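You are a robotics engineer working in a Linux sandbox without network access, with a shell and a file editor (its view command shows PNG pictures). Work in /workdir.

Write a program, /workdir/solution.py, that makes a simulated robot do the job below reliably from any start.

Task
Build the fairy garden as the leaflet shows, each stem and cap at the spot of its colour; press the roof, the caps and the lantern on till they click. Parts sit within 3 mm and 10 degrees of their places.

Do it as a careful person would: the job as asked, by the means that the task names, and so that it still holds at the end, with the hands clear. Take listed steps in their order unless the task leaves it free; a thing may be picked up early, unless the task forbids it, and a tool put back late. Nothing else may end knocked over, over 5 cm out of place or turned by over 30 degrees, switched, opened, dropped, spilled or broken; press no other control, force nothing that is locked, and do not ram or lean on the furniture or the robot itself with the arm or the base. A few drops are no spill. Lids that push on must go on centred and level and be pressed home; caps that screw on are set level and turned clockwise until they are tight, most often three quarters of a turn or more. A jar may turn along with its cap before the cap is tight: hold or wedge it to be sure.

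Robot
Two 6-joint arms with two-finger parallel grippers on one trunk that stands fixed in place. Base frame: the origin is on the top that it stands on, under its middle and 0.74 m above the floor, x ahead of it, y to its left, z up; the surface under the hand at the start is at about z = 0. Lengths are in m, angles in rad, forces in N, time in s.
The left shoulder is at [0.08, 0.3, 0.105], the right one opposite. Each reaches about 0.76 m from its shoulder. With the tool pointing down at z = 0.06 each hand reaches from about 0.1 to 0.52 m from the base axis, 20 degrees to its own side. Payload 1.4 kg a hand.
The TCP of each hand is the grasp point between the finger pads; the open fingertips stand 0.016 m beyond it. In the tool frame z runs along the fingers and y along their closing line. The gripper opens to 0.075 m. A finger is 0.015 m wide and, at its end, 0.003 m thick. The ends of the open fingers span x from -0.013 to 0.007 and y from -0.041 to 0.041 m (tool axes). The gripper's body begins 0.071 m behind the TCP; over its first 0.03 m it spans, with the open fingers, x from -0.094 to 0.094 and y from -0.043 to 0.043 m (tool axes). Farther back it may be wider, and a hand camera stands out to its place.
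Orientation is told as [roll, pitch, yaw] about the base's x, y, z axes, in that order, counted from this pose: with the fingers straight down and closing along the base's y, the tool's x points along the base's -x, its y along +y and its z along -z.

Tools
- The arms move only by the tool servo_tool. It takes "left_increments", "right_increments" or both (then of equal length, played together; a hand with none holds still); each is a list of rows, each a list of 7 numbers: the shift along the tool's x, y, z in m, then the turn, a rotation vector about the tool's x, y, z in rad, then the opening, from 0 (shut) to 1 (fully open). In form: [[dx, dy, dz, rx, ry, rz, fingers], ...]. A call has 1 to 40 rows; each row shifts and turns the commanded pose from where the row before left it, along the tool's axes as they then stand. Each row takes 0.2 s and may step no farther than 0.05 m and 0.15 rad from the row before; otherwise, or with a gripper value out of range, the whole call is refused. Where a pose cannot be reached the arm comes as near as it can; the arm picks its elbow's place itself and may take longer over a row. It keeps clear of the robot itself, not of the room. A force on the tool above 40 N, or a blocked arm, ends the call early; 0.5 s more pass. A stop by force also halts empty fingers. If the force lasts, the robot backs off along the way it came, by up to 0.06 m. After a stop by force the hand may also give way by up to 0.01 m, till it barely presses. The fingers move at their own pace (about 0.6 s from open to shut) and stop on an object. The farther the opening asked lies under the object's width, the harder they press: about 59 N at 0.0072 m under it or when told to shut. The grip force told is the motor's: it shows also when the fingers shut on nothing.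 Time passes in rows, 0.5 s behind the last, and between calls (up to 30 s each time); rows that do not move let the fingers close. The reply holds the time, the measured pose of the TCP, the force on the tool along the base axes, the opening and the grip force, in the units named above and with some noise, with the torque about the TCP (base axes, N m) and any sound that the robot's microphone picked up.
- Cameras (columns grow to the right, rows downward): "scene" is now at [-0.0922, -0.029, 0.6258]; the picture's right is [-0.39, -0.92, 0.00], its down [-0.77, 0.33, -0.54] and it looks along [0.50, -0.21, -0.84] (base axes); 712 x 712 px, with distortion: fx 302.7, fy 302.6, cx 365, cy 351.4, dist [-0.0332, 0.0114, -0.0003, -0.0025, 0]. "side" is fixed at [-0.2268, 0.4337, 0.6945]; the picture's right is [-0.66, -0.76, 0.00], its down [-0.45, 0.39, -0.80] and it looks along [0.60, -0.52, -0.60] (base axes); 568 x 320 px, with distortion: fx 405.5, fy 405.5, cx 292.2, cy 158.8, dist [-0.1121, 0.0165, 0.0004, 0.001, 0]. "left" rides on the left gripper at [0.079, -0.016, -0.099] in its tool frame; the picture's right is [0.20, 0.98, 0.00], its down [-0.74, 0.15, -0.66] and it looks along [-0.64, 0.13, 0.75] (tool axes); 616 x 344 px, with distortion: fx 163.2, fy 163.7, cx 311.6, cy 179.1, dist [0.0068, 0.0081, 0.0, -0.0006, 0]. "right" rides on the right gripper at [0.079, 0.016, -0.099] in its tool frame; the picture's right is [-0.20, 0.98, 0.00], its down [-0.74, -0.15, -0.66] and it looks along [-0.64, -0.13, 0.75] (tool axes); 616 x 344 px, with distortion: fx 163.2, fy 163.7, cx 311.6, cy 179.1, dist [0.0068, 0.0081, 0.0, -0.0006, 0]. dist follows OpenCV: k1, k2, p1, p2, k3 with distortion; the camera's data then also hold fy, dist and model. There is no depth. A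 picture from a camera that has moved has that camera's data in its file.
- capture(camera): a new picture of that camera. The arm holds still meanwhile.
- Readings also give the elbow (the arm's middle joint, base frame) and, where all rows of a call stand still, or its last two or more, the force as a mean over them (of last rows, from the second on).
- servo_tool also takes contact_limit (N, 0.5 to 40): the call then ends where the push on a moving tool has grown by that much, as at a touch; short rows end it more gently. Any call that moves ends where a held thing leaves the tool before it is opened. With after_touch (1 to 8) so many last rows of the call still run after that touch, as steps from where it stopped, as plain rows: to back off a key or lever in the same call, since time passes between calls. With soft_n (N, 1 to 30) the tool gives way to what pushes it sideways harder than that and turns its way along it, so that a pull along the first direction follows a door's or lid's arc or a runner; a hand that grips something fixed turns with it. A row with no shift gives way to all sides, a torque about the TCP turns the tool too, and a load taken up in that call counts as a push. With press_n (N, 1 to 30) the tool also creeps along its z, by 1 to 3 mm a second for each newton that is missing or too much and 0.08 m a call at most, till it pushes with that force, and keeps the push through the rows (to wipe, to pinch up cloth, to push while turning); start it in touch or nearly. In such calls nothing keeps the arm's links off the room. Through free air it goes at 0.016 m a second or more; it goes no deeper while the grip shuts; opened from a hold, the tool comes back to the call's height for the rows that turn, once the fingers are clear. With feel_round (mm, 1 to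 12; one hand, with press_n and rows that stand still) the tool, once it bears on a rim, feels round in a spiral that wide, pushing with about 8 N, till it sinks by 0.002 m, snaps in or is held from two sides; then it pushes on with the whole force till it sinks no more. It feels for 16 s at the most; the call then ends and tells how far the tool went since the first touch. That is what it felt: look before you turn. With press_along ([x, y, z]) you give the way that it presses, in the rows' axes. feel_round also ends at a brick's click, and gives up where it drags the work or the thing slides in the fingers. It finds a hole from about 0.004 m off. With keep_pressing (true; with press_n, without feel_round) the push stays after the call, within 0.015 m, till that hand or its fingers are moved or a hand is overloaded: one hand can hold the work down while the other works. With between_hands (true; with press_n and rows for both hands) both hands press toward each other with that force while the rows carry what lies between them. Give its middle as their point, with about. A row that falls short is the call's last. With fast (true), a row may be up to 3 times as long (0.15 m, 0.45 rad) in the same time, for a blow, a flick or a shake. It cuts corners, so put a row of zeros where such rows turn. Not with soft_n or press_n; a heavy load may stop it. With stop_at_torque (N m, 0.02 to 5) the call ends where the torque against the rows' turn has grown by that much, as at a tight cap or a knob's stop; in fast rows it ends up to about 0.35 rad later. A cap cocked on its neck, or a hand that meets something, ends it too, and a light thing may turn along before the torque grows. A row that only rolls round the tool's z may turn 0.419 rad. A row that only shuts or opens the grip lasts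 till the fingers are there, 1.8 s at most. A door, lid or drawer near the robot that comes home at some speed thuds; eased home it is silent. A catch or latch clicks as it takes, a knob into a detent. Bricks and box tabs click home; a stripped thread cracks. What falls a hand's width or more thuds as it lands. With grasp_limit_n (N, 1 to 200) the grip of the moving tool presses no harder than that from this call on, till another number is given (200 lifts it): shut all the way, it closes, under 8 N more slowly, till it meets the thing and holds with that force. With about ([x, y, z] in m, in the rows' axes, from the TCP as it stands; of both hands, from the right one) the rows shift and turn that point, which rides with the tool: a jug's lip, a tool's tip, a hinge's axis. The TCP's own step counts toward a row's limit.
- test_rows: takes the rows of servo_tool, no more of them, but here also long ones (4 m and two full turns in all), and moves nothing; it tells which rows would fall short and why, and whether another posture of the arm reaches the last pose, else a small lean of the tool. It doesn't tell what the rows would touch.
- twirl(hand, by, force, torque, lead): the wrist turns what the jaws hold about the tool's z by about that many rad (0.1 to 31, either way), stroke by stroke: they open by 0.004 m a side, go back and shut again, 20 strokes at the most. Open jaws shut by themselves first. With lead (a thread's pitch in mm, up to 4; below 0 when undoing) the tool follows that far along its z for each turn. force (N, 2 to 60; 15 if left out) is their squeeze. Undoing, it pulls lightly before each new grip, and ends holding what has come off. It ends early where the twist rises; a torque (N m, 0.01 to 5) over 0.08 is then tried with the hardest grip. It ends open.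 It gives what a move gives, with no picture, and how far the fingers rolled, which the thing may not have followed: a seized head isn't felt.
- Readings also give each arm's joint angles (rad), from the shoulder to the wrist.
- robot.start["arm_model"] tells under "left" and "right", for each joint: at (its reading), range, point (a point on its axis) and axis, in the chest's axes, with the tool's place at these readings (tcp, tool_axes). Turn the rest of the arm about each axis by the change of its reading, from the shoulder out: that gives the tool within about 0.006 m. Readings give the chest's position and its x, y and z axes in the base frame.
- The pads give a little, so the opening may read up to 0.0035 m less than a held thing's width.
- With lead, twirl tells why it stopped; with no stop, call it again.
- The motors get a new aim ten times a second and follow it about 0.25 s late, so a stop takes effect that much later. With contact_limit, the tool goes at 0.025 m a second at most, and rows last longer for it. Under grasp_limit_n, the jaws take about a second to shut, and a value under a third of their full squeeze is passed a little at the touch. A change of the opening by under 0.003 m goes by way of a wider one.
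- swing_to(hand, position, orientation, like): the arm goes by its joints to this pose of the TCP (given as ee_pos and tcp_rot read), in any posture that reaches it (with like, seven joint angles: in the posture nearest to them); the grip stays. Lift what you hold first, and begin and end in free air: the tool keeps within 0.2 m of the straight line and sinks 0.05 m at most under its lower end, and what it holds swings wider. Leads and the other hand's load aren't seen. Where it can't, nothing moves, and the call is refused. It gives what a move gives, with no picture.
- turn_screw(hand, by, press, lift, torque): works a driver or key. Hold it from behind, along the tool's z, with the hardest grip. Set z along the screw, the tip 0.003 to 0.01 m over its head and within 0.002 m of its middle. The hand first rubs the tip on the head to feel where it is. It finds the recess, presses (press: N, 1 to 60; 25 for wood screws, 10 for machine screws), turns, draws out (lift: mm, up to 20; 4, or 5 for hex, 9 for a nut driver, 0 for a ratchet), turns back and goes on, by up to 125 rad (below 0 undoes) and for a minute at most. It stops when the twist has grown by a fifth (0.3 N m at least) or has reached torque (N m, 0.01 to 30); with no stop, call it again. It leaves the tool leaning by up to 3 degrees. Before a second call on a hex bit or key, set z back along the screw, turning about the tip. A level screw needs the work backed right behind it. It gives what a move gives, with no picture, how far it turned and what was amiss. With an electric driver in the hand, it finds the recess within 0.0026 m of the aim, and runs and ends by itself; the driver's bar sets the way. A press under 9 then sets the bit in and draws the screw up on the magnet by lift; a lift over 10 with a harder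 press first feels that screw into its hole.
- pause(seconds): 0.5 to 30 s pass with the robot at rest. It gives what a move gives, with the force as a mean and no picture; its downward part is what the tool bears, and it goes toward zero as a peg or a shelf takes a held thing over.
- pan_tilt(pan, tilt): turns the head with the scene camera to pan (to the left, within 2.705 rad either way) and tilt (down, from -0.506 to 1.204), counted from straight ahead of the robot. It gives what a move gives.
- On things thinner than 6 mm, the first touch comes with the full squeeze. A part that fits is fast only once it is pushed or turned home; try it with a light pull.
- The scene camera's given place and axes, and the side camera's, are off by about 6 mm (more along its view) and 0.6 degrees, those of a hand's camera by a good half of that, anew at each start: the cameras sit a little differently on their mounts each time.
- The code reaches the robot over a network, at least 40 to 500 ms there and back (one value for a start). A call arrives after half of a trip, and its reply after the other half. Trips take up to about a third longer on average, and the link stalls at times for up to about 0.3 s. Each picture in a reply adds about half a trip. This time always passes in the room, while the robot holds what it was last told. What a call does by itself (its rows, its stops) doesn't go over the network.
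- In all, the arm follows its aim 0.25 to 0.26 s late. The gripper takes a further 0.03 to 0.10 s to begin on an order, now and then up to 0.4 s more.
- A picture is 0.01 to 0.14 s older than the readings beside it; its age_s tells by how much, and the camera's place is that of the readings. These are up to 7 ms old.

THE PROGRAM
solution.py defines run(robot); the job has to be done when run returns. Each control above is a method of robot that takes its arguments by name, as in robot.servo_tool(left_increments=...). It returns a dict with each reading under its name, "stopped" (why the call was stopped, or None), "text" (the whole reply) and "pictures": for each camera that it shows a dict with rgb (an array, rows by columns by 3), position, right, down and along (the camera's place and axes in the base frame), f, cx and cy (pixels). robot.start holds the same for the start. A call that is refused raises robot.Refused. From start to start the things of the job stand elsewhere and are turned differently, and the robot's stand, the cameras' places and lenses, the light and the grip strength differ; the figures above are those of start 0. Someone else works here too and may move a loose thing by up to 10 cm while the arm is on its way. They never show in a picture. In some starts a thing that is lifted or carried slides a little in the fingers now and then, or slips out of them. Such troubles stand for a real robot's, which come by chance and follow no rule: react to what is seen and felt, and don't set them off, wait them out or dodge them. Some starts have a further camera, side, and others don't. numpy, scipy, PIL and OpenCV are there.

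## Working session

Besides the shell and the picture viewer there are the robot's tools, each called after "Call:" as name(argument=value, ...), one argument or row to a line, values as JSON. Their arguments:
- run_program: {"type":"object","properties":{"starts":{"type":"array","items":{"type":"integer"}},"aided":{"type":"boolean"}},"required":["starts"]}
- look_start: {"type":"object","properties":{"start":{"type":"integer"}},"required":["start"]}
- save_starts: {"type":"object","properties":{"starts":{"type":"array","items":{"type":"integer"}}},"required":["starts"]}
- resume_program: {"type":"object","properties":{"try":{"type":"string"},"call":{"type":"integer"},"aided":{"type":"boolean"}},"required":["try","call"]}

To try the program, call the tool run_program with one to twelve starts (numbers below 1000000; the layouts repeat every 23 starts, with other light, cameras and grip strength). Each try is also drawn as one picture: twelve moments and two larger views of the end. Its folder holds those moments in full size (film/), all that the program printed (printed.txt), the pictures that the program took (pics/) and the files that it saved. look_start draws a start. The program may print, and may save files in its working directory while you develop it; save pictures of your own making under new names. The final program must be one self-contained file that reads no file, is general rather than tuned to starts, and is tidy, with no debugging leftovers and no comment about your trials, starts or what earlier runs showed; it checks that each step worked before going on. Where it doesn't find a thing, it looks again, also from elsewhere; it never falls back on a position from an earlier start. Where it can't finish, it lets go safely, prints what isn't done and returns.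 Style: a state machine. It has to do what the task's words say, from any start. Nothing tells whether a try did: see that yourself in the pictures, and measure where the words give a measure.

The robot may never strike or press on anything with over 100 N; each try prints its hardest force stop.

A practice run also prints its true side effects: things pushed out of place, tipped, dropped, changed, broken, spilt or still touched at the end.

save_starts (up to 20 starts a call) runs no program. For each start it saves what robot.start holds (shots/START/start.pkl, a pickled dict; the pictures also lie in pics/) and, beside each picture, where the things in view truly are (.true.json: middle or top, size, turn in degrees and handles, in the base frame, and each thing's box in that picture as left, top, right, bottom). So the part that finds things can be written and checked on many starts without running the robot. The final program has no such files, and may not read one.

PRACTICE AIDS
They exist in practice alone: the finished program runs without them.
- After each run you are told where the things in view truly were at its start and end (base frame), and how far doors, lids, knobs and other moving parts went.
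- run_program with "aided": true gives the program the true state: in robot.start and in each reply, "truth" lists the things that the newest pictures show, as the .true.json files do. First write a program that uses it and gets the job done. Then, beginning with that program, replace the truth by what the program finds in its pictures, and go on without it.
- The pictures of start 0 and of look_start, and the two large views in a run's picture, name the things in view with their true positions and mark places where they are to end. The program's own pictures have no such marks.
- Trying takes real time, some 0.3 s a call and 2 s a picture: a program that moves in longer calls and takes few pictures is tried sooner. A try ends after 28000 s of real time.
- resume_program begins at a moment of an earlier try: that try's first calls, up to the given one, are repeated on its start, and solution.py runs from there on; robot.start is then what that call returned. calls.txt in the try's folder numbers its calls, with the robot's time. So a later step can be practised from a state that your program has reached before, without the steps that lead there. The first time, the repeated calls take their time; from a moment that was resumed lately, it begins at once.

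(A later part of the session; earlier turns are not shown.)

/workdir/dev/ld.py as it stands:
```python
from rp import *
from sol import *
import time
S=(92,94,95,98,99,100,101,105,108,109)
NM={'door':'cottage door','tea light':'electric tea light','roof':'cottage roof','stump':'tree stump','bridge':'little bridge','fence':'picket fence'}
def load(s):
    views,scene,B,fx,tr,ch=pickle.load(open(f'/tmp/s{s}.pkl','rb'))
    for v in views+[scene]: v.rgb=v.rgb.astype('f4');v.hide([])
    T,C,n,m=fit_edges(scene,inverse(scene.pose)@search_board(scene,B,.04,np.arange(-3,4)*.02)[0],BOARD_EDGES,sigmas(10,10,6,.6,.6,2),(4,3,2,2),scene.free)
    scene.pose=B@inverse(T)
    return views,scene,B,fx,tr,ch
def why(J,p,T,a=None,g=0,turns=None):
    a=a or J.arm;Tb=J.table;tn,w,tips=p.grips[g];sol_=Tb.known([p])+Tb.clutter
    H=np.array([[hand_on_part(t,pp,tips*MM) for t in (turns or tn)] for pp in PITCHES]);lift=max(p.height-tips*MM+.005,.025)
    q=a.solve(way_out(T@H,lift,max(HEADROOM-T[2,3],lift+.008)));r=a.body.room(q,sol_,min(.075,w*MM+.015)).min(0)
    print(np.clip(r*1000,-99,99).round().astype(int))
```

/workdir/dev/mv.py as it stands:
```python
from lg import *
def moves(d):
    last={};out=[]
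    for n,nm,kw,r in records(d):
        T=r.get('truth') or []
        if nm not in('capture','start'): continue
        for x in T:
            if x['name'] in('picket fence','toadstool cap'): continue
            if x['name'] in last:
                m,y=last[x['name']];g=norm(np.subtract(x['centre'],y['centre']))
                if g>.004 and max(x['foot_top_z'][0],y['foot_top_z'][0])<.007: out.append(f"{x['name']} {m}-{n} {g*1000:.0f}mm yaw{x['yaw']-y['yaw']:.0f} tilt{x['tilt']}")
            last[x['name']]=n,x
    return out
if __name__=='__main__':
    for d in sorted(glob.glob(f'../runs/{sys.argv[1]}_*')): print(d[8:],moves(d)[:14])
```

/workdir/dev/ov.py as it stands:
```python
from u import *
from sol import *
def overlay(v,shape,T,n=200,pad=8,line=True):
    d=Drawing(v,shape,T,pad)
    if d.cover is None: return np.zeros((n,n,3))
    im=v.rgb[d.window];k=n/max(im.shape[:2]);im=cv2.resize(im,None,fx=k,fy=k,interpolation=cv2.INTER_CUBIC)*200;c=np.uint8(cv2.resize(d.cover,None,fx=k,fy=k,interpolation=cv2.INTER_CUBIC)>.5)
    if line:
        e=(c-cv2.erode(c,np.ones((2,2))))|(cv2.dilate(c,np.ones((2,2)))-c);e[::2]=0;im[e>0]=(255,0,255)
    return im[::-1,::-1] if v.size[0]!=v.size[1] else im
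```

Call:
run_program(
  starts=[162,163,164,165,166,167,168,169,170,171,172,173],
  aided=true,
)

```text
start 162: the program ran to its end; ended at 1167 s after 685 calls; force stops 0; side effects: none; picture: runs/022_start162/film.png
truly, at the start (base frame, m): garden base middle [0.259, -0.284, 0.015], turned -91.0 degrees; electric tea light middle [0.182, -0.09, 0.017], turned -99.0 degrees; lower storey middle [0.28, -0.095, 0.023], turned -92.0 degrees; upper storey middle [0.361, -0.091, 0.019], turned -115.0 degrees; chimney pot middle [0.45, -0.098, 0.01], turned -93.0 degrees; cottage door middle [0.232, -0.001, 0.025], turned -81.0 degrees; picket fence middle [0.272, 0.005, 0.021], turned -81.0 degrees; picket fence middle [0.311, 0.011, 0.021], turned -81.0 degrees; picket fence middle [0.351, 0.017, 0.021], turned -81.0 degrees; tall stem middle [0.37, -0.489, 0.03], turned -127.0 degrees; medium stem middle [0.403, -0.535, 0.023], turned -95.0 degrees; short stem middle [0.362, -0.637, 0.016], turned -128.0 degrees; lamp post middle [0.423, -0.384, 0.033], turned -59.0 degrees; tree stump middle [0.497, -0.555, 0.01], turned -98.0 degrees; little bridge middle [0.109, -0.478, 0.016], turned -95.0 degrees; cottage roof middle [0.431, 0.023, 0.032], turned -96.0 degrees
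truly, at the end (base frame, m): garden base middle [0.259, -0.284, 0.015], turned -91.0 degrees; electric tea light middle [0.298, -0.209, 0.037], turned -129.0 degrees; lower storey middle [0.297, -0.21, 0.043], turned -90.0 degrees; upper storey middle [0.297, -0.21, 0.078], turned -90.0 degrees; chimney pot middle [0.297, -0.209, 0.156], turned -109.0 degrees; cottage door middle [0.262, -0.208, 0.033], turned -91.0 degrees; picket fence middle [0.186, -0.236, 0.029], turned -91.0 degrees; picket fence middle [0.187, -0.18, 0.029], turned -91.0 degrees; picket fence middle [0.183, -0.344, 0.029], turned 89.0 degrees; tall stem middle [0.314, -0.337, 0.05], turned -100.0 degrees; medium stem middle [0.308, -0.397, 0.043], turned -83.0 degrees; short stem middle [0.25, -0.391, 0.036], turned -83.0 degrees; lamp post middle [0.232, -0.165, 0.053], turned 62.0 degrees; tree stump middle [0.196, -0.396, 0.03], turned -131.0 degrees; little bridge middle [0.227, -0.294, 0.029], turned -91.0 degrees; cottage roof middle [0.297, -0.21, 0.122], turned -124.0 degrees
yellow cap: not gripped
the garden is built
cpu 29 calls 686

start 163: the program ran to its end; ended at 1074 s after 703 calls; force stops 0; side effects: none; picture: runs/022_start163/film.png
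truly, at the start (base frame, m): garden base middle [0.293, -0.344, 0.015], turned -86.0 degrees; electric tea light middle [0.208, -0.131, 0.017], turned -113.0 degrees; lower storey middle [0.287, -0.139, 0.023], turned -84.0 degrees; upper storey middle [0.391, -0.146, 0.019], turned -98.0 degrees; chimney pot middle [0.392, -0.056, 0.01], turned -92.0 degrees; cottage door middle [0.227, -0.044, 0.025], turned -94.0 degrees; picket fence middle [0.267, -0.046, 0.021], turned -94.0 degrees; picket fence middle [0.307, -0.049, 0.021], turned -94.0 degrees; picket fence middle [0.347, -0.051, 0.021], turned -94.0 degrees; tall stem middle [0.44, -0.43, 0.03], turned -64.0 degrees; medium stem middle [0.44, -0.495, 0.023], turned -98.0 degrees; short stem middle [0.393, -0.588, 0.016], turned -87.0 degrees; lamp post middle [0.501, -0.558, 0.033], turned -114.0 degrees; tree stump middle [0.477, -0.692, 0.01], turned -127.0 degrees; little bridge middle [0.129, -0.518, 0.016], turned -68.0 degrees; cottage roof middle [0.471, -0.027, 0.032], turned -89.0 degrees
truly, at the end (base frame, m): garden base middle [0.244, -0.325, 0.015], turned -87.0 degrees; electric tea light middle [0.275, -0.249, 0.037], turned -168.0 degrees; lower storey middle [0.276, -0.249, 0.043], turned -88.0 degrees; upper storey middle [0.275, -0.249, 0.078], turned -83.0 degrees; chimney pot middle [0.275, -0.248, 0.156], turned -99.0 degrees; cottage door middle [0.241, -0.25, 0.033], turned -86.0 degrees; picket fence middle [0.164, -0.228, 0.029], turned -86.0 degrees; picket fence middle [0.167, -0.283, 0.029], turned 93.0 degrees; picket fence middle [0.173, -0.391, 0.029], turned 94.0 degrees; tall stem middle [0.303, -0.374, 0.05], turned -59.0 degrees; medium stem middle [0.302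, -0.434, 0.043], turned -95.0 degrees; short stem middle [0.244, -0.433, 0.036], turned -66.0 degrees; lamp post middle [0.207, -0.209, 0.053], turned -93.0 degrees; tree stump middle [0.19, -0.442, 0.03], turned -140.0 degrees; cottage roof middle [0.275, -0.249, 0.122], turned -95.0 degrees; toadstool cap middle [0.303, -0.374, 0.084], turned -38.0 degrees
fence: no free way
the garden is built
cpu 30 calls 704

start 164: the program ran to its end; ended at 1403 s after 835 calls; force stops 0; side effects: none; picture: runs/022_start164/film.png
truly, at the start (base frame, m): garden base middle [0.307, -0.083, 0.015], turned -83.0 degrees; electric tea light middle [0.138, -0.017, 0.017], turned -118.0 degrees; lower storey middle [0.275, 0.122, 0.023], turned -88.0 degrees; upper storey middle [0.348, 0.14, 0.019], turned -91.0 degrees; chimney pot middle [0.474, 0.13, 0.01], turned -90.0 degrees; cottage door middle [0.161, 0.206, 0.025], turned -91.0 degrees; picket fence middle [0.201, 0.206, 0.021], turned -91.0 degrees; picket fence middle [0.241, 0.205, 0.021], turned -91.0 degrees; picket fence middle [0.281, 0.204, 0.021], turned -91.0 degrees; tall stem middle [0.463, -0.198, 0.03], turned -64.0 degrees; medium stem middle [0.315, -0.386, 0.023], turned -117.0 degrees; short stem middle [0.367, -0.431, 0.016], turned -81.0 degrees; lamp post middle [0.363, -0.347, 0.033], turned -126.0 degrees; tree stump middle [0.441, -0.422, 0.01], turned -64.0 degrees; little bridge middle [0.144, -0.355, 0.016], turned -115.0 degrees; cottage roof middle [0.545, 0.181, 0.032], turned -85.0 degrees
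truly, at the end (base frame, m): garden base middle [0.307, -0.083, 0.015], turned -83.0 degrees; electric tea light middle [0.334, -0.004, 0.037], turned -67.0 degrees; lower storey middle [0.335, -0.004, 0.043], turned -83.0 degrees; upper storey middle [0.334, -0.004, 0.078], turned -84.0 degrees; chimney pot middle [0.334, -0.004, 0.156], turned -127.0 degrees; cottage door middle [0.3, -0.009, 0.033], turned -82.0 degrees; picket fence middle [0.222, 0.009, 0.029], turned -83.0 degrees; picket fence middle [0.229, -0.047, 0.029], turned -83.0 degrees; picket fence middle [0.242, -0.154, 0.029], turned 97.0 degrees; tall stem middle [0.37, -0.128, 0.05], turned -57.0 degrees; medium stem middle [0.373, -0.188, 0.043], turned -96.0 degrees; short stem middle [0.315, -0.191, 0.036], turned -30.0 degrees; lamp post middle [0.263, 0.03, 0.053], turned 1.0 degrees; tree stump middle [0.262, -0.204, 0.03], turned -57.0 degrees; little bridge middle [0.277, -0.1, 0.029], turned 98.0 degrees; cottage roof middle [0.334, -0.004, 0.122], turned -124.0 degrees
the garden is built
cpu 32 calls 836

start 165: the program ran to its end; ended at 995 s after 616 calls; force stops 0; side effects: none; picture: runs/022_start165/film.png
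truly, at the start (base frame, m): garden base middle [0.347, -0.288, 0.015], turned -91.0 degrees; electric tea light middle [0.101, -0.147, 0.017], turned -118.0 degrees; lower storey middle [0.31, -0.101, 0.023], turned -89.0 degrees; upper storey middle [0.4, -0.097, 0.019], turned -79.0 degrees; chimney pot middle [0.457, -0.077, 0.01], turned -92.0 degrees; cottage door middle [0.205, 0.01, 0.025], turned -94.0 degrees; picket fence middle [0.244, 0.007, 0.021], turned -94.0 degrees; picket fence middle [0.284, 0.004, 0.021], turned -94.0 degrees; picket fence middle [0.324, 0.001, 0.021], turned -94.0 degrees; tall stem middle [0.265, -0.485, 0.03], turned -53.0 degrees; medium stem middle [0.362, -0.527, 0.023], turned -108.0 degrees; short stem middle [0.315, -0.577, 0.016], turned -114.0 degrees; lamp post middle [0.448, -0.492, 0.033], turned -107.0 degrees; tree stump middle [0.572, -0.584, 0.01], turned -122.0 degrees; little bridge middle [0.172, -0.522, 0.016], turned -77.0 degrees; cottage roof middle [0.436, 0.023, 0.032], turned -79.0 degrees
truly, at the end (base frame, m): garden base middle [0.347, -0.288, 0.015], turned -91.0 degrees; electric tea light middle [0.384, -0.213, 0.037], turned -149.0 degrees; lower storey middle [0.385, -0.213, 0.043], turned -90.0 degrees; upper storey middle [0.384, -0.213, 0.078], turned -90.0 degrees; chimney pot middle [0.384, -0.213, 0.156], turned -107.0 degrees; cottage door middle [0.35, -0.213, 0.033], turned -91.0 degrees; picket fence middle [0.274, -0.185, 0.029], turned -91.0 degrees; picket fence middle [0.273, -0.241, 0.029], turned -91.0 degrees; picket fence middle [0.272, -0.349, 0.029], turned 89.0 degrees; tall stem middle [0.402, -0.341, 0.05], turned -7.0 degrees; medium stem middle [0.397, -0.401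, 0.043], turned -93.0 degrees; short stem middle [0.339, -0.396, 0.036], turned -83.0 degrees; lamp post middle [0.319, -0.169, 0.053], turned 103.0 degrees; tree stump middle [0.285, -0.401, 0.03], turned -123.0 degrees; little bridge middle [0.315, -0.3, 0.029], turned 89.0 degrees; cottage roof middle [0.384, -0.213, 0.122], turned -110.0 degrees
the garden is built
cpu 27 calls 617

start 166: the program ran to its end; ended at 886 s after 586 calls; force stops 0; side effects: none; picture: runs/022_start166/film.png
truly, at the start (base frame, m): garden base middle [0.346, -0.195, 0.015], turned -79.0 degrees; electric tea light middle [0.181, -0.082, 0.017], turned -85.0 degrees; lower storey middle [0.31, 0.056, 0.023], turned -91.0 degrees; upper storey middle [0.397, 0.025, 0.019], turned -99.0 degrees; chimney pot middle [0.405, 0.089, 0.01], turned -72.0 degrees; cottage door middle [0.131, 0.114, 0.025], turned -90.0 degrees; picket fence middle [0.171, 0.114, 0.021], turned -90.0 degrees; picket fence middle [0.211, 0.114, 0.021], turned -90.0 degrees; picket fence middle [0.251, 0.114, 0.021], turned -90.0 degrees; tall stem middle [0.386, -0.388, 0.03], turned -116.0 degrees; medium stem middle [0.343, -0.455, 0.023], turned -123.0 degrees; short stem middle [0.356, -0.509, 0.016], turned -88.0 degrees; lamp post middle [0.45, -0.411, 0.033], turned -98.0 degrees; tree stump middle [0.429, -0.505, 0.01], turned -63.0 degrees; little bridge middle [0.17, -0.401, 0.016], turned -77.0 degrees; cottage roof middle [0.542, 0.088, 0.032], turned -72.0 degrees
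truly, at the end (base frame, m): garden base middle [0.346, -0.195, 0.015], turned -79.0 degrees; electric tea light middle [0.368, -0.114, 0.037], turned -119.0 degrees; lower storey middle [0.368, -0.114, 0.043], turned -78.0 degrees; upper storey middle [0.368, -0.114, 0.078], turned -78.0 degrees; chimney pot middle [0.369, -0.114, 0.156], turned -90.0 degrees; cottage door middle [0.334, -0.12, 0.033], turned -79.0 degrees; picket fence middle [0.265, -0.163, 0.029], turned -79.0 degrees; picket fence middle [0.255, -0.109, 0.029], turned -80.0 degrees; picket fence middle [0.285, -0.27, 0.029], turned 101.0 degrees; tall stem middle [0.411, -0.236, 0.05], turned -92.0 degrees; medium stem middle [0.418, -0.295, 0.043], turned -98.0 degrees; short stem middle [0.361, -0.302, 0.036], turned -110.0 degrees; lamp post middle [0.295, -0.084, 0.053], turned -11.0 degrees; tree stump middle [0.309, -0.318, 0.03], turned -38.0 degrees; little bridge middle [0.317, -0.213, 0.029], turned -79.0 degrees; cottage roof middle [0.368, -0.114, 0.122], turned -92.0 degrees
the garden is built
cpu 28 calls 587

start 167: the program ran to its end; ended at 1315 s after 792 calls; force stops 0; side effects: none; picture: runs/022_start167/film.png
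truly, at the start (base frame, m): garden base middle [0.288, -0.086, 0.015], turned -89.0 degrees; electric tea light middle [0.215, 0.094, 0.017], turned -98.0 degrees; lower storey middle [0.29, 0.115, 0.023], turned -56.0 degrees; upper storey middle [0.384, 0.108, 0.019], turned -109.0 degrees; chimney pot middle [0.43, 0.039, 0.01], turned -116.0 degrees; cottage door middle [0.196, 0.212, 0.025], turned -87.0 degrees; picket fence middle [0.236, 0.214, 0.021], turned -87.0 degrees; picket fence middle [0.276, 0.216, 0.021], turned -87.0 degrees; picket fence middle [0.316, 0.218, 0.021], turned -87.0 degrees; tall stem middle [0.433, -0.208, 0.03], turned -92.0 degrees; medium stem middle [0.401, -0.32, 0.023], turned -60.0 degrees; short stem middle [0.414, -0.453, 0.016], turned -95.0 degrees; lamp post middle [0.393, -0.271, 0.033], turned -64.0 degrees; tree stump middle [0.489, -0.432, 0.01], turned -54.0 degrees; little bridge middle [0.165, -0.355, 0.016], turned -65.0 degrees; cottage roof middle [0.442, 0.224, 0.032], turned -99.0 degrees
truly, at the end (base frame, m): garden base middle [0.288, -0.086, 0.015], turned -89.0 degrees; electric tea light middle [0.322, -0.01, 0.037], turned -68.0 degrees; lower storey middle [0.324, -0.01, 0.043], turned -90.0 degrees; upper storey middle [0.323, -0.01, 0.078], turned -88.0 degrees; chimney pot middle [0.323, -0.01, 0.156], turned -127.0 degrees; cottage door middle [0.289, -0.011, 0.033], turned -89.0 degrees; picket fence middle [0.213, 0.015, 0.029], turned -89.0 degrees; picket fence middle [0.214, -0.041, 0.029], turned -89.0 degrees; picket fence middle [0.216, -0.149, 0.029], turned 91.0 degrees; tall stem middle [0.345, -0.138, 0.05], turned -75.0 degrees; medium stem middle [0.342, -0.198, 0.043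], turned -44.0 degrees; short stem middle [0.284, -0.195, 0.036], turned 12.0 degrees; lamp post middle [0.256, 0.031, 0.053], turned 45.0 degrees; tree stump middle [0.23, -0.201, 0.03], turned -38.0 degrees; little bridge middle [0.256, -0.099, 0.029], turned -89.0 degrees; cottage roof middle [0.323, -0.01, 0.122], turned -141.0 degrees
the garden is built
cpu 31 calls 793

start 168: the program ran to its end; ended at 1069 s after 674 calls; force stops 0; side effects: none; picture: runs/022_start168/film.png
truly, at the start (base frame, m): garden base middle [0.259, -0.336, 0.015], turned -93.0 degrees; electric tea light middle [0.152, -0.149, 0.017], turned -61.0 degrees; lower storey middle [0.288, -0.14, 0.023], turned -123.0 degrees; upper storey middle [0.452, -0.251, 0.019], turned -112.0 degrees; chimney pot middle [0.356, -0.15, 0.01], turned -93.0 degrees; cottage door middle [0.087, -0.059, 0.025], turned -71.0 degrees; picket fence middle [0.125, -0.046, 0.021], turned -71.0 degrees; picket fence middle [0.163, -0.033, 0.021], turned -71.0 degrees; picket fence middle [0.201, -0.02, 0.021], turned -71.0 degrees; tall stem middle [0.476, -0.473, 0.03], turned -80.0 degrees; medium stem middle [0.436, -0.487, 0.023], turned -96.0 degrees; short stem middle [0.465, -0.65, 0.016], turned -97.0 degrees; lamp post middle [0.481, -0.531, 0.033], turned -58.0 degrees; tree stump middle [0.445, -0.699, 0.01], turned -85.0 degrees; little bridge middle [0.33, -0.545, 0.016], turned -103.0 degrees; cottage roof middle [0.484, -0.025, 0.032], turned -86.0 degrees
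truly, at the end (base frame, m): garden base middle [0.259, -0.336, 0.015], turned -93.0 degrees; electric tea light middle [0.298, -0.263, 0.037], turned -92.0 degrees; lower storey middle [0.298, -0.263, 0.043], turned -93.0 degrees; upper storey middle [0.298, -0.263, 0.078], turned -93.0 degrees; chimney pot middle [0.299, -0.263, 0.156], turned -110.0 degrees; cottage door middle [0.264, -0.262, 0.033], turned -93.0 degrees; picket fence middle [0.187, -0.287, 0.029], turned -93.0 degrees; picket fence middle [0.189, -0.231, 0.029], turned 87.0 degrees; picket fence middle [0.182, -0.395, 0.029], turned 87.0 degrees; tall stem middle [0.312, -0.391, 0.05], turned -83.0 degrees; medium stem middle [0.306, -0.45, 0.043], turned -96.0 degrees; short stem middle [0.248, -0.444, 0.036], turned -84.0 degrees; lamp post middle [0.234, -0.217, 0.053], turned 179.0 degrees; tree stump middle [0.194, -0.448, 0.03], turned 109.0 degrees; little bridge middle [0.226, -0.347, 0.029], turned -93.0 degrees; cottage roof middle [0.298, -0.263, 0.122], turned -103.0 degrees
the garden is built
cpu 29 calls 675

start 169: the program ran to its end; ended at 1170 s after 646 calls; force stops 0; side effects: none; picture: runs/022_start169/film.png
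truly, at the start (base frame, m): garden base middle [0.296, -0.247, 0.015], turned -84.0 degrees; electric tea light middle [0.08, -0.105, 0.017], turned -69.0 degrees; lower storey middle [0.239, -0.039, 0.023], turned -82.0 degrees; upper storey middle [0.316, 0.002, 0.019], turned -102.0 degrees; chimney pot middle [0.431, -0.028, 0.01], turned -110.0 degrees; cottage door middle [0.135, 0.047, 0.025], turned -90.0 degrees; picket fence middle [0.175, 0.047, 0.021], turned -90.0 degrees; picket fence middle [0.215, 0.047, 0.021], turned -90.0 degrees; picket fence middle [0.255, 0.047, 0.021], turned -90.0 degrees; tall stem middle [0.351, -0.432, 0.03], turned -68.0 degrees; medium stem middle [0.288, -0.438, 0.023], turned -79.0 degrees; short stem middle [0.327, -0.533, 0.016], turned -66.0 degrees; lamp post middle [0.409, -0.45, 0.033], turned -86.0 degrees; tree stump middle [0.413, -0.562, 0.01], turned -113.0 degrees; little bridge middle [0.066, -0.452, 0.016], turned -86.0 degrees; cottage roof middle [0.415, 0.057, 0.032], turned -76.0 degrees
truly, at the end (base frame, m): garden base middle [0.296, -0.247, 0.015], turned -84.0 degrees; electric tea light middle [0.324, -0.169, 0.037], turned -123.0 degrees; lower storey middle [0.325, -0.169, 0.043], turned -82.0 degrees; upper storey middle [0.325, -0.168, 0.078], turned -82.0 degrees; chimney pot middle [0.326, -0.168, 0.156], turned -119.0 degrees; cottage door middle [0.29, -0.173, 0.033], turned -84.0 degrees; picket fence middle [0.212, -0.154, 0.029], turned -83.0 degrees; picket fence middle [0.229, -0.317, 0.029], turned 96.0 degrees; picket fence middle [0.218, -0.21, 0.029], turned -84.0 degrees; tall stem middle [0.357, -0.293, 0.05], turned -47.0 degrees; medium stem middle [0.36, -0.353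, 0.043], turned -72.0 degrees; short stem middle [0.302, -0.355, 0.036], turned -59.0 degrees; lamp post middle [0.254, -0.133, 0.053], turned -34.0 degrees; tree stump middle [0.249, -0.367, 0.03], turned -137.0 degrees; little bridge middle [0.266, -0.263, 0.029], turned -84.0 degrees; cottage roof middle [0.325, -0.168, 0.122], turned -100.0 degrees
the garden is built
cpu 28 calls 647

start 170: the program ran to its end; ended at 1011 s after 652 calls; force stops 0; side effects: none; picture: runs/022_start170/film.png
truly, at the start (base frame, m): garden base middle [0.335, -0.39, 0.015], turned -90.0 degrees; electric tea light middle [0.141, -0.323, 0.017], turned -67.0 degrees; lower storey middle [0.297, -0.179, 0.023], turned -70.0 degrees; upper storey middle [0.38, -0.175, 0.019], turned -89.0 degrees; chimney pot middle [0.463, -0.183, 0.01], turned -86.0 degrees; cottage door middle [0.127, -0.092, 0.025], turned -84.0 degrees; picket fence middle [0.167, -0.088, 0.021], turned -84.0 degrees; picket fence middle [0.207, -0.084, 0.021], turned -84.0 degrees; picket fence middle [0.247, -0.079, 0.021], turned -84.0 degrees; tall stem middle [0.364, -0.588, 0.03], turned -82.0 degrees; medium stem middle [0.336, -0.689, 0.023], turned -104.0 degrees; short stem middle [0.257, -0.667, 0.016], turned -112.0 degrees; lamp post middle [0.439, -0.569, 0.033], turned -74.0 degrees; tree stump middle [0.528, -0.691, 0.01], turned -76.0 degrees; little bridge middle [0.129, -0.528, 0.016], turned -85.0 degrees; cottage roof middle [0.39, -0.072, 0.032], turned -92.0 degrees
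truly, at the end (base frame, m): garden base middle [0.335, -0.39, 0.015], turned -90.0 degrees; electric tea light middle [0.371, -0.315, 0.037], turned 81.0 degrees; lower storey middle [0.372, -0.315, 0.043], turned -89.0 degrees; upper storey middle [0.371, -0.315, 0.078], turned -90.0 degrees; chimney pot middle [0.371, -0.315, 0.156], turned -86.0 degrees; cottage door middle [0.337, -0.316, 0.033], turned -90.0 degrees; picket fence middle [0.261, -0.289, 0.029], turned 90.0 degrees; picket fence middle [0.261, -0.345, 0.029], turned 90.0 degrees; picket fence middle [0.261, -0.452, 0.029], turned 90.0 degrees; tall stem middle [0.391, -0.442, 0.05], turned -68.0 degrees; medium stem middle [0.387, -0.502, 0.043], turned -71.0 degrees; short stem middle [0.329, -0.498, 0.036], turned -96.0 degrees; lamp post middle [0.305, -0.272, 0.053], turned -42.0 degrees; tree stump middle [0.276, -0.505, 0.03], turned -78.0 degrees; little bridge middle [0.303, -0.403, 0.029], turned -90.0 degrees; cottage roof middle [0.371, -0.315, 0.122], turned -123.0 degrees
the garden is built
cpu 28 calls 653

start 171: the program ran to its end; ended at 1014 s after 632 calls; force stops 0; side effects: none; picture: runs/022_start171/film.png
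truly, at the start (base frame, m): garden base middle [0.267, -0.284, 0.015], turned -93.0 degrees; electric tea light middle [0.102, -0.129, 0.017], turned -114.0 degrees; lower storey middle [0.278, -0.094, 0.023], turned -90.0 degrees; upper storey middle [0.393, -0.083, 0.019], turned -77.0 degrees; chimney pot middle [0.418, -0.203, 0.01], turned -100.0 degrees; cottage door middle [0.211, 0.0, 0.025], turned -86.0 degrees; picket fence middle [0.251, 0.002, 0.021], turned -86.0 degrees; picket fence middle [0.291, 0.005, 0.021], turned -86.0 degrees; picket fence middle [0.331, 0.008, 0.021], turned -86.0 degrees; tall stem middle [0.414, -0.37, 0.03], turned -124.0 degrees; medium stem middle [0.371, -0.497, 0.023], turned -68.0 degrees; short stem middle [0.369, -0.54, 0.016], turned -80.0 degrees; lamp post middle [0.478, -0.478, 0.033], turned -71.0 degrees; tree stump middle [0.456, -0.627, 0.01], turned -120.0 degrees; little bridge middle [0.11, -0.514, 0.016], turned -62.0 degrees; cottage roof middle [0.418, 0.02, 0.032], turned -89.0 degrees
truly, at the end (base frame, m): garden base middle [0.267, -0.284, 0.015], turned -93.0 degrees; electric tea light middle [0.306, -0.21, 0.037], turned -148.0 degrees; lower storey middle [0.307, -0.211, 0.043], turned -90.0 degrees; upper storey middle [0.307, -0.211, 0.078], turned -92.0 degrees; chimney pot middle [0.307, -0.211, 0.156], turned -57.0 degrees; cottage door middle [0.272, -0.209, 0.033], turned -92.0 degrees; picket fence middle [0.195, -0.234, 0.029], turned -93.0 degrees; picket fence middle [0.19, -0.342, 0.029], turned 87.0 degrees; picket fence middle [0.197, -0.179, 0.029], turned -93.0 degrees; tall stem middle [0.32, -0.339, 0.05], turned -127.0 degrees; medium stem middle [0.314, -0.398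, 0.043], turned -56.0 degrees; short stem middle [0.256, -0.392, 0.036], turned -67.0 degrees; lamp post middle [0.242, -0.165, 0.053], turned -72.0 degrees; tree stump middle [0.202, -0.395, 0.03], turned -138.0 degrees; little bridge middle [0.234, -0.295, 0.029], turned -92.0 degrees; cottage roof middle [0.307, -0.211, 0.122], turned -107.0 degrees
the garden is built
cpu 29 calls 633

start 172: the program ran to its end; ended at 1184 s after 764 calls; force stops 0; side effects: none; picture: runs/022_start172/film.png
truly, at the start (base frame, m): garden base middle [0.273, -0.338, 0.015], turned -94.0 degrees; electric tea light middle [0.189, -0.141, 0.017], turned -112.0 degrees; lower storey middle [0.299, -0.138, 0.023], turned -94.0 degrees; upper storey middle [0.468, -0.265, 0.019], turned -75.0 degrees; chimney pot middle [0.401, -0.199, 0.01], turned -95.0 degrees; cottage door middle [0.196, -0.056, 0.025], turned -91.0 degrees; picket fence middle [0.236, -0.056, 0.021], turned -91.0 degrees; picket fence middle [0.276, -0.057, 0.021], turned -91.0 degrees; picket fence middle [0.316, -0.057, 0.021], turned -91.0 degrees; tall stem middle [0.461, -0.487, 0.03], turned -95.0 degrees; medium stem middle [0.388, -0.603, 0.023], turned -93.0 degrees; short stem middle [0.462, -0.655, 0.016], turned -108.0 degrees; lamp post middle [0.487, -0.535, 0.033], turned -110.0 degrees; tree stump middle [0.514, -0.644, 0.01], turned -117.0 degrees; little bridge middle [0.213, -0.541, 0.016], turned -81.0 degrees; cottage roof middle [0.479, -0.045, 0.032], turned -102.0 degrees
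truly, at the end (base frame, m): garden base middle [0.273, -0.338, 0.015], turned -94.0 degrees; electric tea light middle [0.313, -0.265, 0.037], turned -159.0 degrees; lower storey middle [0.314, -0.266, 0.043], turned -91.0 degrees; upper storey middle [0.313, -0.265, 0.078], turned -94.0 degrees; chimney pot middle [0.314, -0.265, 0.156], turned -84.0 degrees; cottage door middle [0.279, -0.263, 0.033], turned -94.0 degrees; picket fence middle [0.202, -0.287, 0.029], turned -94.0 degrees; picket fence middle [0.194, -0.394, 0.029], turned 86.0 degrees; picket fence middle [0.206, -0.232, 0.029], turned -95.0 degrees; tall stem middle [0.325, -0.394, 0.05], turned -96.0 degrees; medium stem middle [0.317, -0.453, 0.043], turned -80.0 degrees; short stem middle [0.259, -0.445, 0.036], turned -96.0 degrees; lamp post middle [0.25, -0.218, 0.053], turned 126.0 degrees; tree stump middle [0.205, -0.447, 0.03], turned -104.0 degrees; little bridge middle [0.24, -0.348, 0.029], turned -94.0 degrees; cottage roof middle [0.313, -0.265, 0.122], turned -122.0 degrees
the garden is built
cpu 27 calls 765

start 173: the program ran to its end; ended at 1430 s after 883 calls; force stops 0; side effects: none; picture: runs/022_start173/film.png
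truly, at the start (base frame, m): garden base middle [0.293, -0.29, 0.015], turned -99.0 degrees; electric tea light middle [0.168, -0.088, 0.017], turned -66.0 degrees; lower storey middle [0.296, -0.039, 0.023], turned -105.0 degrees; upper storey middle [0.394, -0.077, 0.019], turned -92.0 degrees; chimney pot middle [0.452, -0.102, 0.01], turned -120.0 degrees; cottage door middle [0.108, 0.006, 0.025], turned -87.0 degrees; picket fence middle [0.148, 0.008, 0.021], turned -87.0 degrees; picket fence middle [0.188, 0.01, 0.021], turned -87.0 degrees; picket fence middle [0.228, 0.012, 0.021], turned -87.0 degrees; tall stem middle [0.356, -0.479, 0.03], turned -102.0 degrees; medium stem middle [0.396, -0.575, 0.023], turned -117.0 degrees; short stem middle [0.378, -0.634, 0.016], turned -108.0 degrees; lamp post middle [0.47, -0.463, 0.033], turned -82.0 degrees; tree stump middle [0.554, -0.591, 0.01], turned -74.0 degrees; little bridge middle [0.139, -0.463, 0.016], turned -111.0 degrees; cottage roof middle [0.522, 0.021, 0.032], turned -111.0 degrees
truly, at the end (base frame, m): garden base middle [0.293, -0.289, 0.015], turned -99.0 degrees; electric tea light middle [0.339, -0.221, 0.037], turned -119.0 degrees; lower storey middle [0.34, -0.221, 0.043], turned -98.0 degrees; upper storey middle [0.341, -0.221, 0.078], turned -97.0 degrees; chimney pot middle [0.341, -0.221, 0.156], turned -114.0 degrees; cottage door middle [0.306, -0.216, 0.033], turned -100.0 degrees; picket fence middle [0.21, -0.339, 0.029], turned 81.0 degrees; picket fence middle [0.235, -0.177, 0.029], turned -99.0 degrees; picket fence middle [0.226, -0.233, 0.029], turned -99.0 degrees; tall stem middle [0.34, -0.349, 0.05], turned -82.0 degrees; medium stem middle [0.326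, -0.408, 0.043], turned -96.0 degrees; short stem middle [0.27, -0.395, 0.036], turned -57.0 degrees; lamp post middle [0.281, -0.169, 0.053], turned 133.0 degrees; tree stump middle [0.216, -0.392, 0.03], turned -97.0 degrees; little bridge middle [0.259, -0.296, 0.029], turned -99.0 degrees; cottage roof middle [0.341, -0.221, 0.122], turned -120.0 degrees
door: it has slid in the fingers
door: it doesn't go in
the garden is built
cpu 31 calls 884
```

```bash
cd /workdir/dev; export OMP_NUM_THREADS=1 OPENBLAS_NUM_THREADS=1; cp -r ../src /tmp/src022; ls ../runs/022_start163; python3 mv.py 022 | cut -c1-220; python3 lg.py 173 door | cut -c1-1500; python3 lg.py 162,163,164,165,166,167,168,169,170,171,172 | sed -E 's/ s-?[0-9]+ p/ p/g; s/ t-?[0-9]+ r[0-9]+\/[0-9]+//g; s/ F[0-9]+\/-?[0-9.]+//g; s/ p-?[0-9.]+//g' | cut -c1-1100
```

```text
calls.txt
film
film.png
log.pkl
pics
printed.txt
rec.pkl
solution.py
022_start162 []
022_start163 ['garden base 16-19 53mm yaw-1 tilt0', 'lamp post 230-236 4mm yaw2 tilt1']
022_start164 ['little bridge 613-624 177mm yaw213 tilt0']
022_start165 []
022_start166 []
022_start167 ['little bridge 514-524 154mm yaw-24 tilt0']
022_start168 []
022_start169 []
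022_start170 []
022_start171 []
022_start172 []
022_start173 []
022_start173 
43 door r s-9 p-0.05 t180 r9/9 G o4.1(0.2 -0.2 0.9|0.2 0.6 -0.2) M51 q1.03(1.0 0.1 0.1|0.0 -0.0 -0.0) M54 q1.19(1.1 -0.5 0.7|-0.1 -0.0 0.0) L54 q1.29(-0.1 -0.2 6.5|-0.0 3.8 0.0) !54 carry it has slid in the f
92 door r s-18 p0.35 t-0 r9/4 [rev door q0.33 3mm] G o4.1(0.4 1.1 0.7|0.1 -0.2 -0.1) M100 q-0.37(1.0 -0.2 0.2|-0.0 -0.0 0.0) M104 q0.34(-0.2 -0.1 0.1|-0.0 0.0 0.0) L104 q0.70(-2.4 -0.1 2.1|-0.0 2.7 0.0) M110 q-0.06(0.0 -0.0 0.0|-0.0 -0.0 0.0) 1.5<-0.2,0.1> 2.3<-0.2,0.1>t(-2.2 -0.1 -1.1)c0.0 1.6<0.0,0.3> 1.7<0.0,0.3>t(-2.7 -0.1 -1.2)c0.0 0.6<-0.1,1.2>t(-1.2 1.2 -1.0)c0.0 0.6<0.2,-0.3>t(-1.0 -0.3 -1.1)c0.0 1.0<0.0,0.0>t(-1.3 0.2 -1.2)c0.0 0.5<0.6,-0.2>t(-0.6 -0.0 -1.0)c0.0 0.9<0.6,0.3>t(-1.0 0.1 -1.5)c0.0 0.5<0.6,0.0>t(0.9 0.9 -1.0)c0.0 0.8<0.3,0.0>t(-1.1 -0.2 -1.1)c0.0 0.8<0.7,-0.0>t(-0.1 -0.3 -1.1)c0.0 1.5<0.6,0.1>t(-1.4 -0.2 -1.1)c0.0 0.7<1.0,-0.1>t(-1.2 -0.1 -1.2)c0.0 0.5<1.0,-0.4>t(-0.2 -0.4 -1.0)c0.0 0.5<1.2,0.1>t(0.2 0.3 -1.2)c0.0 0.7<1.1,-0.5>t(0.3 -0.3 -0.8)c0.0 0.7<1.1,-0.6>t(-0.1 -0.5 -0.6)c0.0 0.8<1.0,-0.6>t(-1.1 -1.5 -0.8)c0.0 1.0<1.3,-0.1>t(-0.8 -0.4 -1.1)c0.0 0.9<1.2,-0.2>t(-0.5 -0.8 -0.9)c0.0 1.2<1.5,-0.1>t(0.1 0.2 -0.8)c0.0 1.0<1.2,-0.8>t(-1.0 -0.9 -1.0)c0.0 0.8<1.0,-0.4>t(0.1 -0.9 -1.2)c0.0 !302 back_off it doesn't go in
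311 door r s-7 p-0.20 t90 r9/9 [rev door q1.16 7mm] G o22.9(0.6 -1.1 0.0|-0.3 0.2 0.2) M319 q1.39(1.4 -0.3 -0.0|-0.0 -0.0 -0.0) M322 q1.51(0.8 -0.3 -0.7|-0.0 -0.0 -0.0) L322 q1.53(-0.9 -0.2 0.8|-0.0 -2.3 -0.0) M328 q1.53(-0.1 -0.0 -0.0|-0.0 -0.0 -0.0) 2.3<-0.0,0.0> 3.0<-0.0,0.0>t(-0.8 -0.9 -2.1)c0.1 4.2<0.6,0.8> 7.8<0.6,0.8> F5/-2.0 M346 q1.66(-0.2 -0.0 0.1|0.0 0.0 0.0) S(0.7 1.5 -1.7)c1.0 V q1.44(0.3 -1.1 -0.0|0.0 0.0 -0.0)
022_start162  | 42 door r 4.2 6.9 | 72 tea light r 4.6 S(-0.6 1.5 0.6)c0.7 | 105 lower storey r 4.6 S(0.7 -0.6 1.5)c0.7 | 132 upper storey r | 135 upper storey r 4.9 S(0.7 -1.5 1.5)c0.8 | 164 roof r 4.8C | 193 chimney pot r 0.1 4.9 | 227 lamp post r 3.6 6.4 | 255 tall stem r -0.5 4.0 9.2 | 290 medium stem r -0.1 4.0 8.8 | 326 short stem r 0.6 4.7 | 363 lantern r 4.7C | 394 purple cap r 0.1 4.9C | 431 yellow cap r !437 grasp not gripped | 440 blue cap r 1.5 3.7 6.5C | 473 yellow cap r [rev yellow cap q-40.41 8mm] | 483 yellow cap r 4.4 7.0C | 512 stump r 2.4 6.5 | 542 bridge r 3.3 7.2 | 570 fence r 1.0 3.7 6.4 | 607 fence r 0.0 3.9 7.1 | 646 fence r 2.7 5.6 S(-1.5 -0.6 1.6)c0.7 V q0.42(-0.8 0.6 -0.0|-0.0 -0.0 -0.4) V q0.75(-1.7 -1.4 0.0|0.0 0.0 0.0) V q0.96(-2.3 -0.4 -0.0|0.1 0.1 0.0)
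022_start163  | 43 door r 1.5 4.2 7.5 | 81 tea light r 4.3 5.2 S(0.6 0.2 0.7)c0.9 | 109 lower storey r 4.2 4.8 S(-0.7 -0.5 1.2)c0.8 | 140 upper storey r 3.5 5.5 S(-0.6 1.4 1.4)c0.5 | 169 roof r 4.4 7.4C | 200 chimney pot r 3.4 6.9 | 227 lamp post r 4.2 7.7 V q0.87(-1.1 -1.9 -0.0|-0.1 0.2 -0.0) | 259 tall stem r -0.8 6.2 | 298 medium stem r 5.7 | 328 short stem r 4.2 7.5 | 363 lantern r | 365 lantern r 4.0 8.0 | 390 purple cap r 4.8C | 418 yellow cap r 5.2C | 451 blue cap r 3.8 6.7C | 478 stump r 1.3 2.5 5.7 | 517 bridge r 4.6 | 542 fence r STOP | 561 fence r 1.3 0.8 3.5 6.4 | 604 fence r !614 carry no free way | 623 fence r 1.7 1.9 4.0 6.3 | 662 fence r 4.6 V q1.00(0.7 -2.3 -0.0|-0.1 0.2 -0.0) V q0.77(-1.1 2.6 0.0|-0.0 -0.0 0.1) V q1.01(1.5 -1.4 -0.0|-0.0 0.0 0.0)
022_start164  | 42 door l | 60 door l 1.8 2.0 1.6 2.0 5.5 | 106 tea light l 3.3 5.8 S(1.4 1.8 0.7)c0.5 -0.7 2.9 5.6 | 160 lower storey l 4.4 4.5 S(0.7 -0.6 1.8)c0.2 2.1 2.2 -4.3 5.8 | 224 upper storey l 6.0 S(0.7 -0.1 1.7)c0.6 | 255 roof l 3.3 3.5 S(0.0 0.2 4.2)c0.0 4.9C | 299 chimney pot l 8.6 | 325 lamp post r 2.9 10.3 | 352 tall stem r 7.5 | 382 medium stem r 0.6 6.1 | 416 short stem r 4.5 9.6 | 443 lantern r | 445 lantern r 3.3 9.0 | 471 purple cap r 5.1C | 498 yellow cap r 5.6C | 525 blue cap r 3.7 4.5 S(3.4 1.4 3.2)c0.1 5.1C | 568 stump r 3.0 3.2 3.5 6.5 | 606 bridge r STOP | 622 bridge r 5.6 | 650 fence l 2.1 2.0 0.7 0.7 6.1 | 711 fence l 2.7 2.8 0.8 1.2 0.6 1.8 7.8 | 776 fence l 0.7 1.5 1.7 3.7 7.4 V q0.87(-1.9 1.5 -0.0|-0.1 0.0 0.0)
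022_start165  | 43 door r 1.8 2.2 2.4 7.4 | 84 tea light r 2.3 6.5 S(0.6 -1.0 -0.0)c0.9 | 115 lower storey r 4.9 S(0.9 -0.8 1.7)c0.6 | 146 upper storey r | 148 upper storey r 5.5 S(-0.2 -1.8 1.5)c0.8 | 180 roof r 6.9C | 209 chimney pot r 5.9 | 238 lamp post r 6.8 | 265 tall stem r 5.6 | 291 medium stem r 6.2 | 321 short stem r 5.0 | 347 lantern r 7.3C | 370 purple cap r 0.1 6.1C | 407 yellow cap r 6.7C | 435 blue cap r 5.3C | 462 stump r 3.0 6.6 | 495 bridge r 1.7 5.7 | 524 fence r 4.3 7.7 | 554 fence r 4.5 | 579 fence r 3.0 6.8 V q0.99(-0.0 2.2 -0.0|0.1 -0.1 0.0) V q0.97(-0.2 2.3 -0.0|0.0 -0.1 0.0) V q1.01(0.4 3.5 -0.0|-0.0 0.0 2.1) V q0.80(1.8 2.0 -0.0|-0.0 0.1 0.0)
022_start166  | 43 door r 6.8 | 75 tea light r 5.4 | 101 lower storey r 4.9 S(0.9 -0.4 1.2)c0.8 | 134 upper storey r | 136 upper storey r 5.7 | 164 roof r 6.9C | 194 chimney pot r 5.7 | 221 lamp post r 5.1 | 245 tall stem r 5.2 | 273 medium stem r 5.9 | 303 short stem r -0.5 5.4 | 335 lantern r | 337 lantern r 5.0 | 362 purple cap r 5.4C | 388 yellow cap r 6.8C | 415 blue cap r 6.1C | 441 stump r 1.6 5.3 | 468 bridge r 4.6 | 493 fence r 5.7 | 520 fence r 4.0 6.2 S(-0.5 0.2 1.1)c0.9 | 549 fence r 3.5 6.5 V q0.90(-1.7 -1.4 -0.0|0.1 0.1 0.0)
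022_start167  | 43 door l | 60 door l 1.2 1.9 6.1 | 94 tea light l 6.2 | 121 lower storey l | 123 lower storey l 4.6 S(-0.4 0.2 1.2)c0.8 | 151 upper storey l | 153 upper storey l 5.8 S(0.0 -0.1 1.5)c0.8 | 185 roof l 3.8 8.0C | 212 chimney pot l 3.0 7.7 | 241 lamp post r 2.2 3.5 | 275 tall stem r 5.9 | 303 medium stem r 6.1 | 331 short stem r 4.3 8.0 | 359 lantern r | 361 lantern r 6.5C | 389 purple cap r 5.1C | 416 yellow cap r 4.4 7.9C | 442 blue cap r 3.0 6.7C | 472 stump r 2.1 3.4 2.7 5.5 | 506 bridge r STOP | 522 bridge r 1.1 1.0 2.5 2.6 0.9 1.3 6.0 | 603 fence l 2.5 2.5 1.2 0.8 1.7 6.8 | 667 fence l 2.3 2.3 1.3 1.4 0.5 0.0 0.8 1.0 1.8 7.0 | 755 fence l 1.6 5.7 V q0.81(-1.8 -1.1 0.0|0.0 0.0 -0.0)
022_start168  | 42 door r 2.3 3.2 3.3 6.1 | 82 tea light r 3.3 6.5 | 108 lower storey r | 111 lower storey r 4.0 4.7 S(0.1 -0.7 1.8)c0.7 | 143 upper storey r | 145 upper storey r 4.7 S(-0.0 -1.1 1.4)c0.9 | 175 roof r 4.5C | 201 chimney pot r 1.6 5.0 | 231 lamp post r 3.6 7.0 | 260 tall stem r 5.1 | 294 medium stem r 1.0 6.0 | 332 short stem r 1.6 5.0 | 362 lantern r | 365 lantern r 4.1 8.0 | 389 purple cap r 5.1C | 415 yellow cap r 6.1C | 444 blue cap r 2.4 3.5 3.9 6.6C | 480 stump r 2.5 3.0 S(0.4 0.2 3.2)c0.4 2.2 2.9 2.1 3.3 | 532 bridge r 3.6 7.2 | 564 fence r 2.8 2.9 1.9 5.0 | 606 fence r 3.3 6.9 | 634 fence r 2.8 6.1 V q-0.20(-4.0 6.1 -0.0|-0.1 -0.0 -9.2) V q1.07(-0.2 2.2 -0.0|0.1 0.0 0.0) V q0.91(1.2 2.1 0.0|-0.0 -0.2 -0.0)
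022_start169  | 42 door r 5.2 | 75 tea light r 5.7 | 106 lower storey r 4.7 S(0.6 -0.4 2.0)c0.5 | 140 upper storey r | 142 upper storey r 5.5 S(0.5 -0.6 1.8)c0.8 | 170 roof r 7.3C | 204 chimney pot r 6.8 | 232 lamp post r 5.5 | 260 tall stem r -0.1 5.9 | 295 medium stem r 4.3 9.5 | 322 short stem r -0.3 4.8 | 363 lantern r | 365 lantern r 5.8C | 387 purple cap r 6.1C | 417 yellow cap r 6.7C | 443 blue cap r 2.9 6.7C | 474 stump r 2.8 5.9 | 501 bridge r 2.5 5.3 | 531 fence r 3.0 5.2 S(1.1 -0.1 2.2)c0.7 | 560 fence r -1.1 3.8 6.9 S(1.9 -0.7 2.2)c1.0 | 601 fence r 2.0 4.8 S(-1.0 -0.4 2.0)c0.7 V q1.12(-1.8 1.3 -0.0|-0.1 0.0 -0.0) V q0.92(-0.2 -2.1 0.0|-0.1 0.1 -0.0) V q1.04(-1.3 1.8 -0.0|0.0 -0.1 0.0) V q0.86(-1.3 2.1 -0.0|-0.0 -0.0 0.0) V q0.92(-0.7 -3.8 -0.0|0.0 0.0 -0.0) V q1.10(1.1 3.6 -0.0|-0.0 0.0 1.6)
022_start170  | 42 door r 5.7 | 72 tea light r 3.6 5.3 S(-1.8 0.4 0.7)c0.5 | 99 lower storey r | 101 lower storey r 5.1 S(-0.1 -1.2 1.6)c0.7 | 130 upper storey r 5.5 S(0.2 -0.2 1.4)c0.9 | 156 roof r 7.0C | 181 chimney pot r 5.7 | 211 lamp post r 3.0 5.9 | 245 tall stem r -0.3 6.2 | 288 medium stem r 1.4 0.7 2.4 8.5 | 337 short stem r 0.7 4.4 8.9 | 375 lantern r | 377 lantern r 5.0C | 408 purple cap r 0.5 5.6C | 445 yellow cap r 6.6C | 473 blue cap r 6.0C | 502 stump r 1.9 5.7 | 532 bridge r 1.9 5.9 V q1.12(2.3 -0.2 -0.0|-0.0 -0.0 0.4) | 560 fence r 3.4 6.5 | 586 fence r 3.5 6.7 | 611 fence r 4.8 V q0.79(1.7 1.6 -0.0|-0.0 -0.0 -0.0) V q1.16(-0.2 3.6 -0.0|-0.0 0.0 1.8) V q0.81(-0.2 -2.2 -0.0|-0.0 0.1 -0.0)
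022_start171  | 42 door r 1.4 1.0 3.3 6.4 | 96 tea light r 5.1 S(-0.0 -0.5 1.2)c0.8 | 123 lower storey r 4.7 S(0.6 -0.3 1.4)c0.8 | 154 upper storey r | 157 upper storey r 4.6 S(1.4 -1.0 1.6)c0.6 | 186 roof r 5.7C | 214 chimney pot r 5.0 | 243 lamp post r 2.7 6.7 | 272 tall stem r 4.7 | 300 medium stem r -0.6 5.1 | 336 short stem r 3.2 6.9 | 365 lantern r 3.5 7.1C | 387 purple cap r 5.1C | 415 yellow cap r 5.7C | 442 blue cap r 2.6 2.9 2.3 5.4C | 476 stump r 3.4 7.3 | 504 bridge r 1.9 5.6 | 534 fence r 4.8 | 564 fence r 4.3 6.2 S(0.2 0.0 1.4)c0.9 | 593 fence r 4.2 7.6 V q0.82(0.3 -2.4 0.0|0.0 0.0 -0.0)
022_start172  | 42 door r 1.7 2.4 0.9 3.0 6.0 | 94 tea light r 2.9 6.4 | 124 lower storey r 3.8 5.3 S(0.4 -0.8 1.6)c0.7 | 156 upper storey r | 158 upper storey r 0.5 3.8 6.9 | 200 roof r 5.7C | 232 chimney pot r 6.1 S(-0.2 -3.1 0.3)c1.0 | 263 lamp post r 2.2 5.7 | 292 tall stem r 5.2 | 323 medium stem r 4.8 | 356 short stem r 3.1 6.5 | 386 lantern r | 388 lantern r 2.7 6.3C | 415 purple cap r 0.7 4.7C | 453 yellow cap r 4.5 7.3C | 477 blue cap r 2.4 2.7 2.9 5.8C | 518 stump r 1.2 3.0 5.3 | 557 bridge r 1.8 2.4 1.7 1.9 1.4 1.4 0.8 1.3 0.5 3.1 6.3 | 647 fence r 1.8 4.3 | 682 fence r 3.8 6.7 | 709 fence r 1.4 1.6 4.4 V q0.90(-0.7 2.2 -0.0|-0.0 0.0 2.8) V q0.95(1.9 1.5 0.0|-0.0 -0.0 0.0) V q0.97(0.4 2.1 -0.0|0.0 -0.1 0.0)
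```

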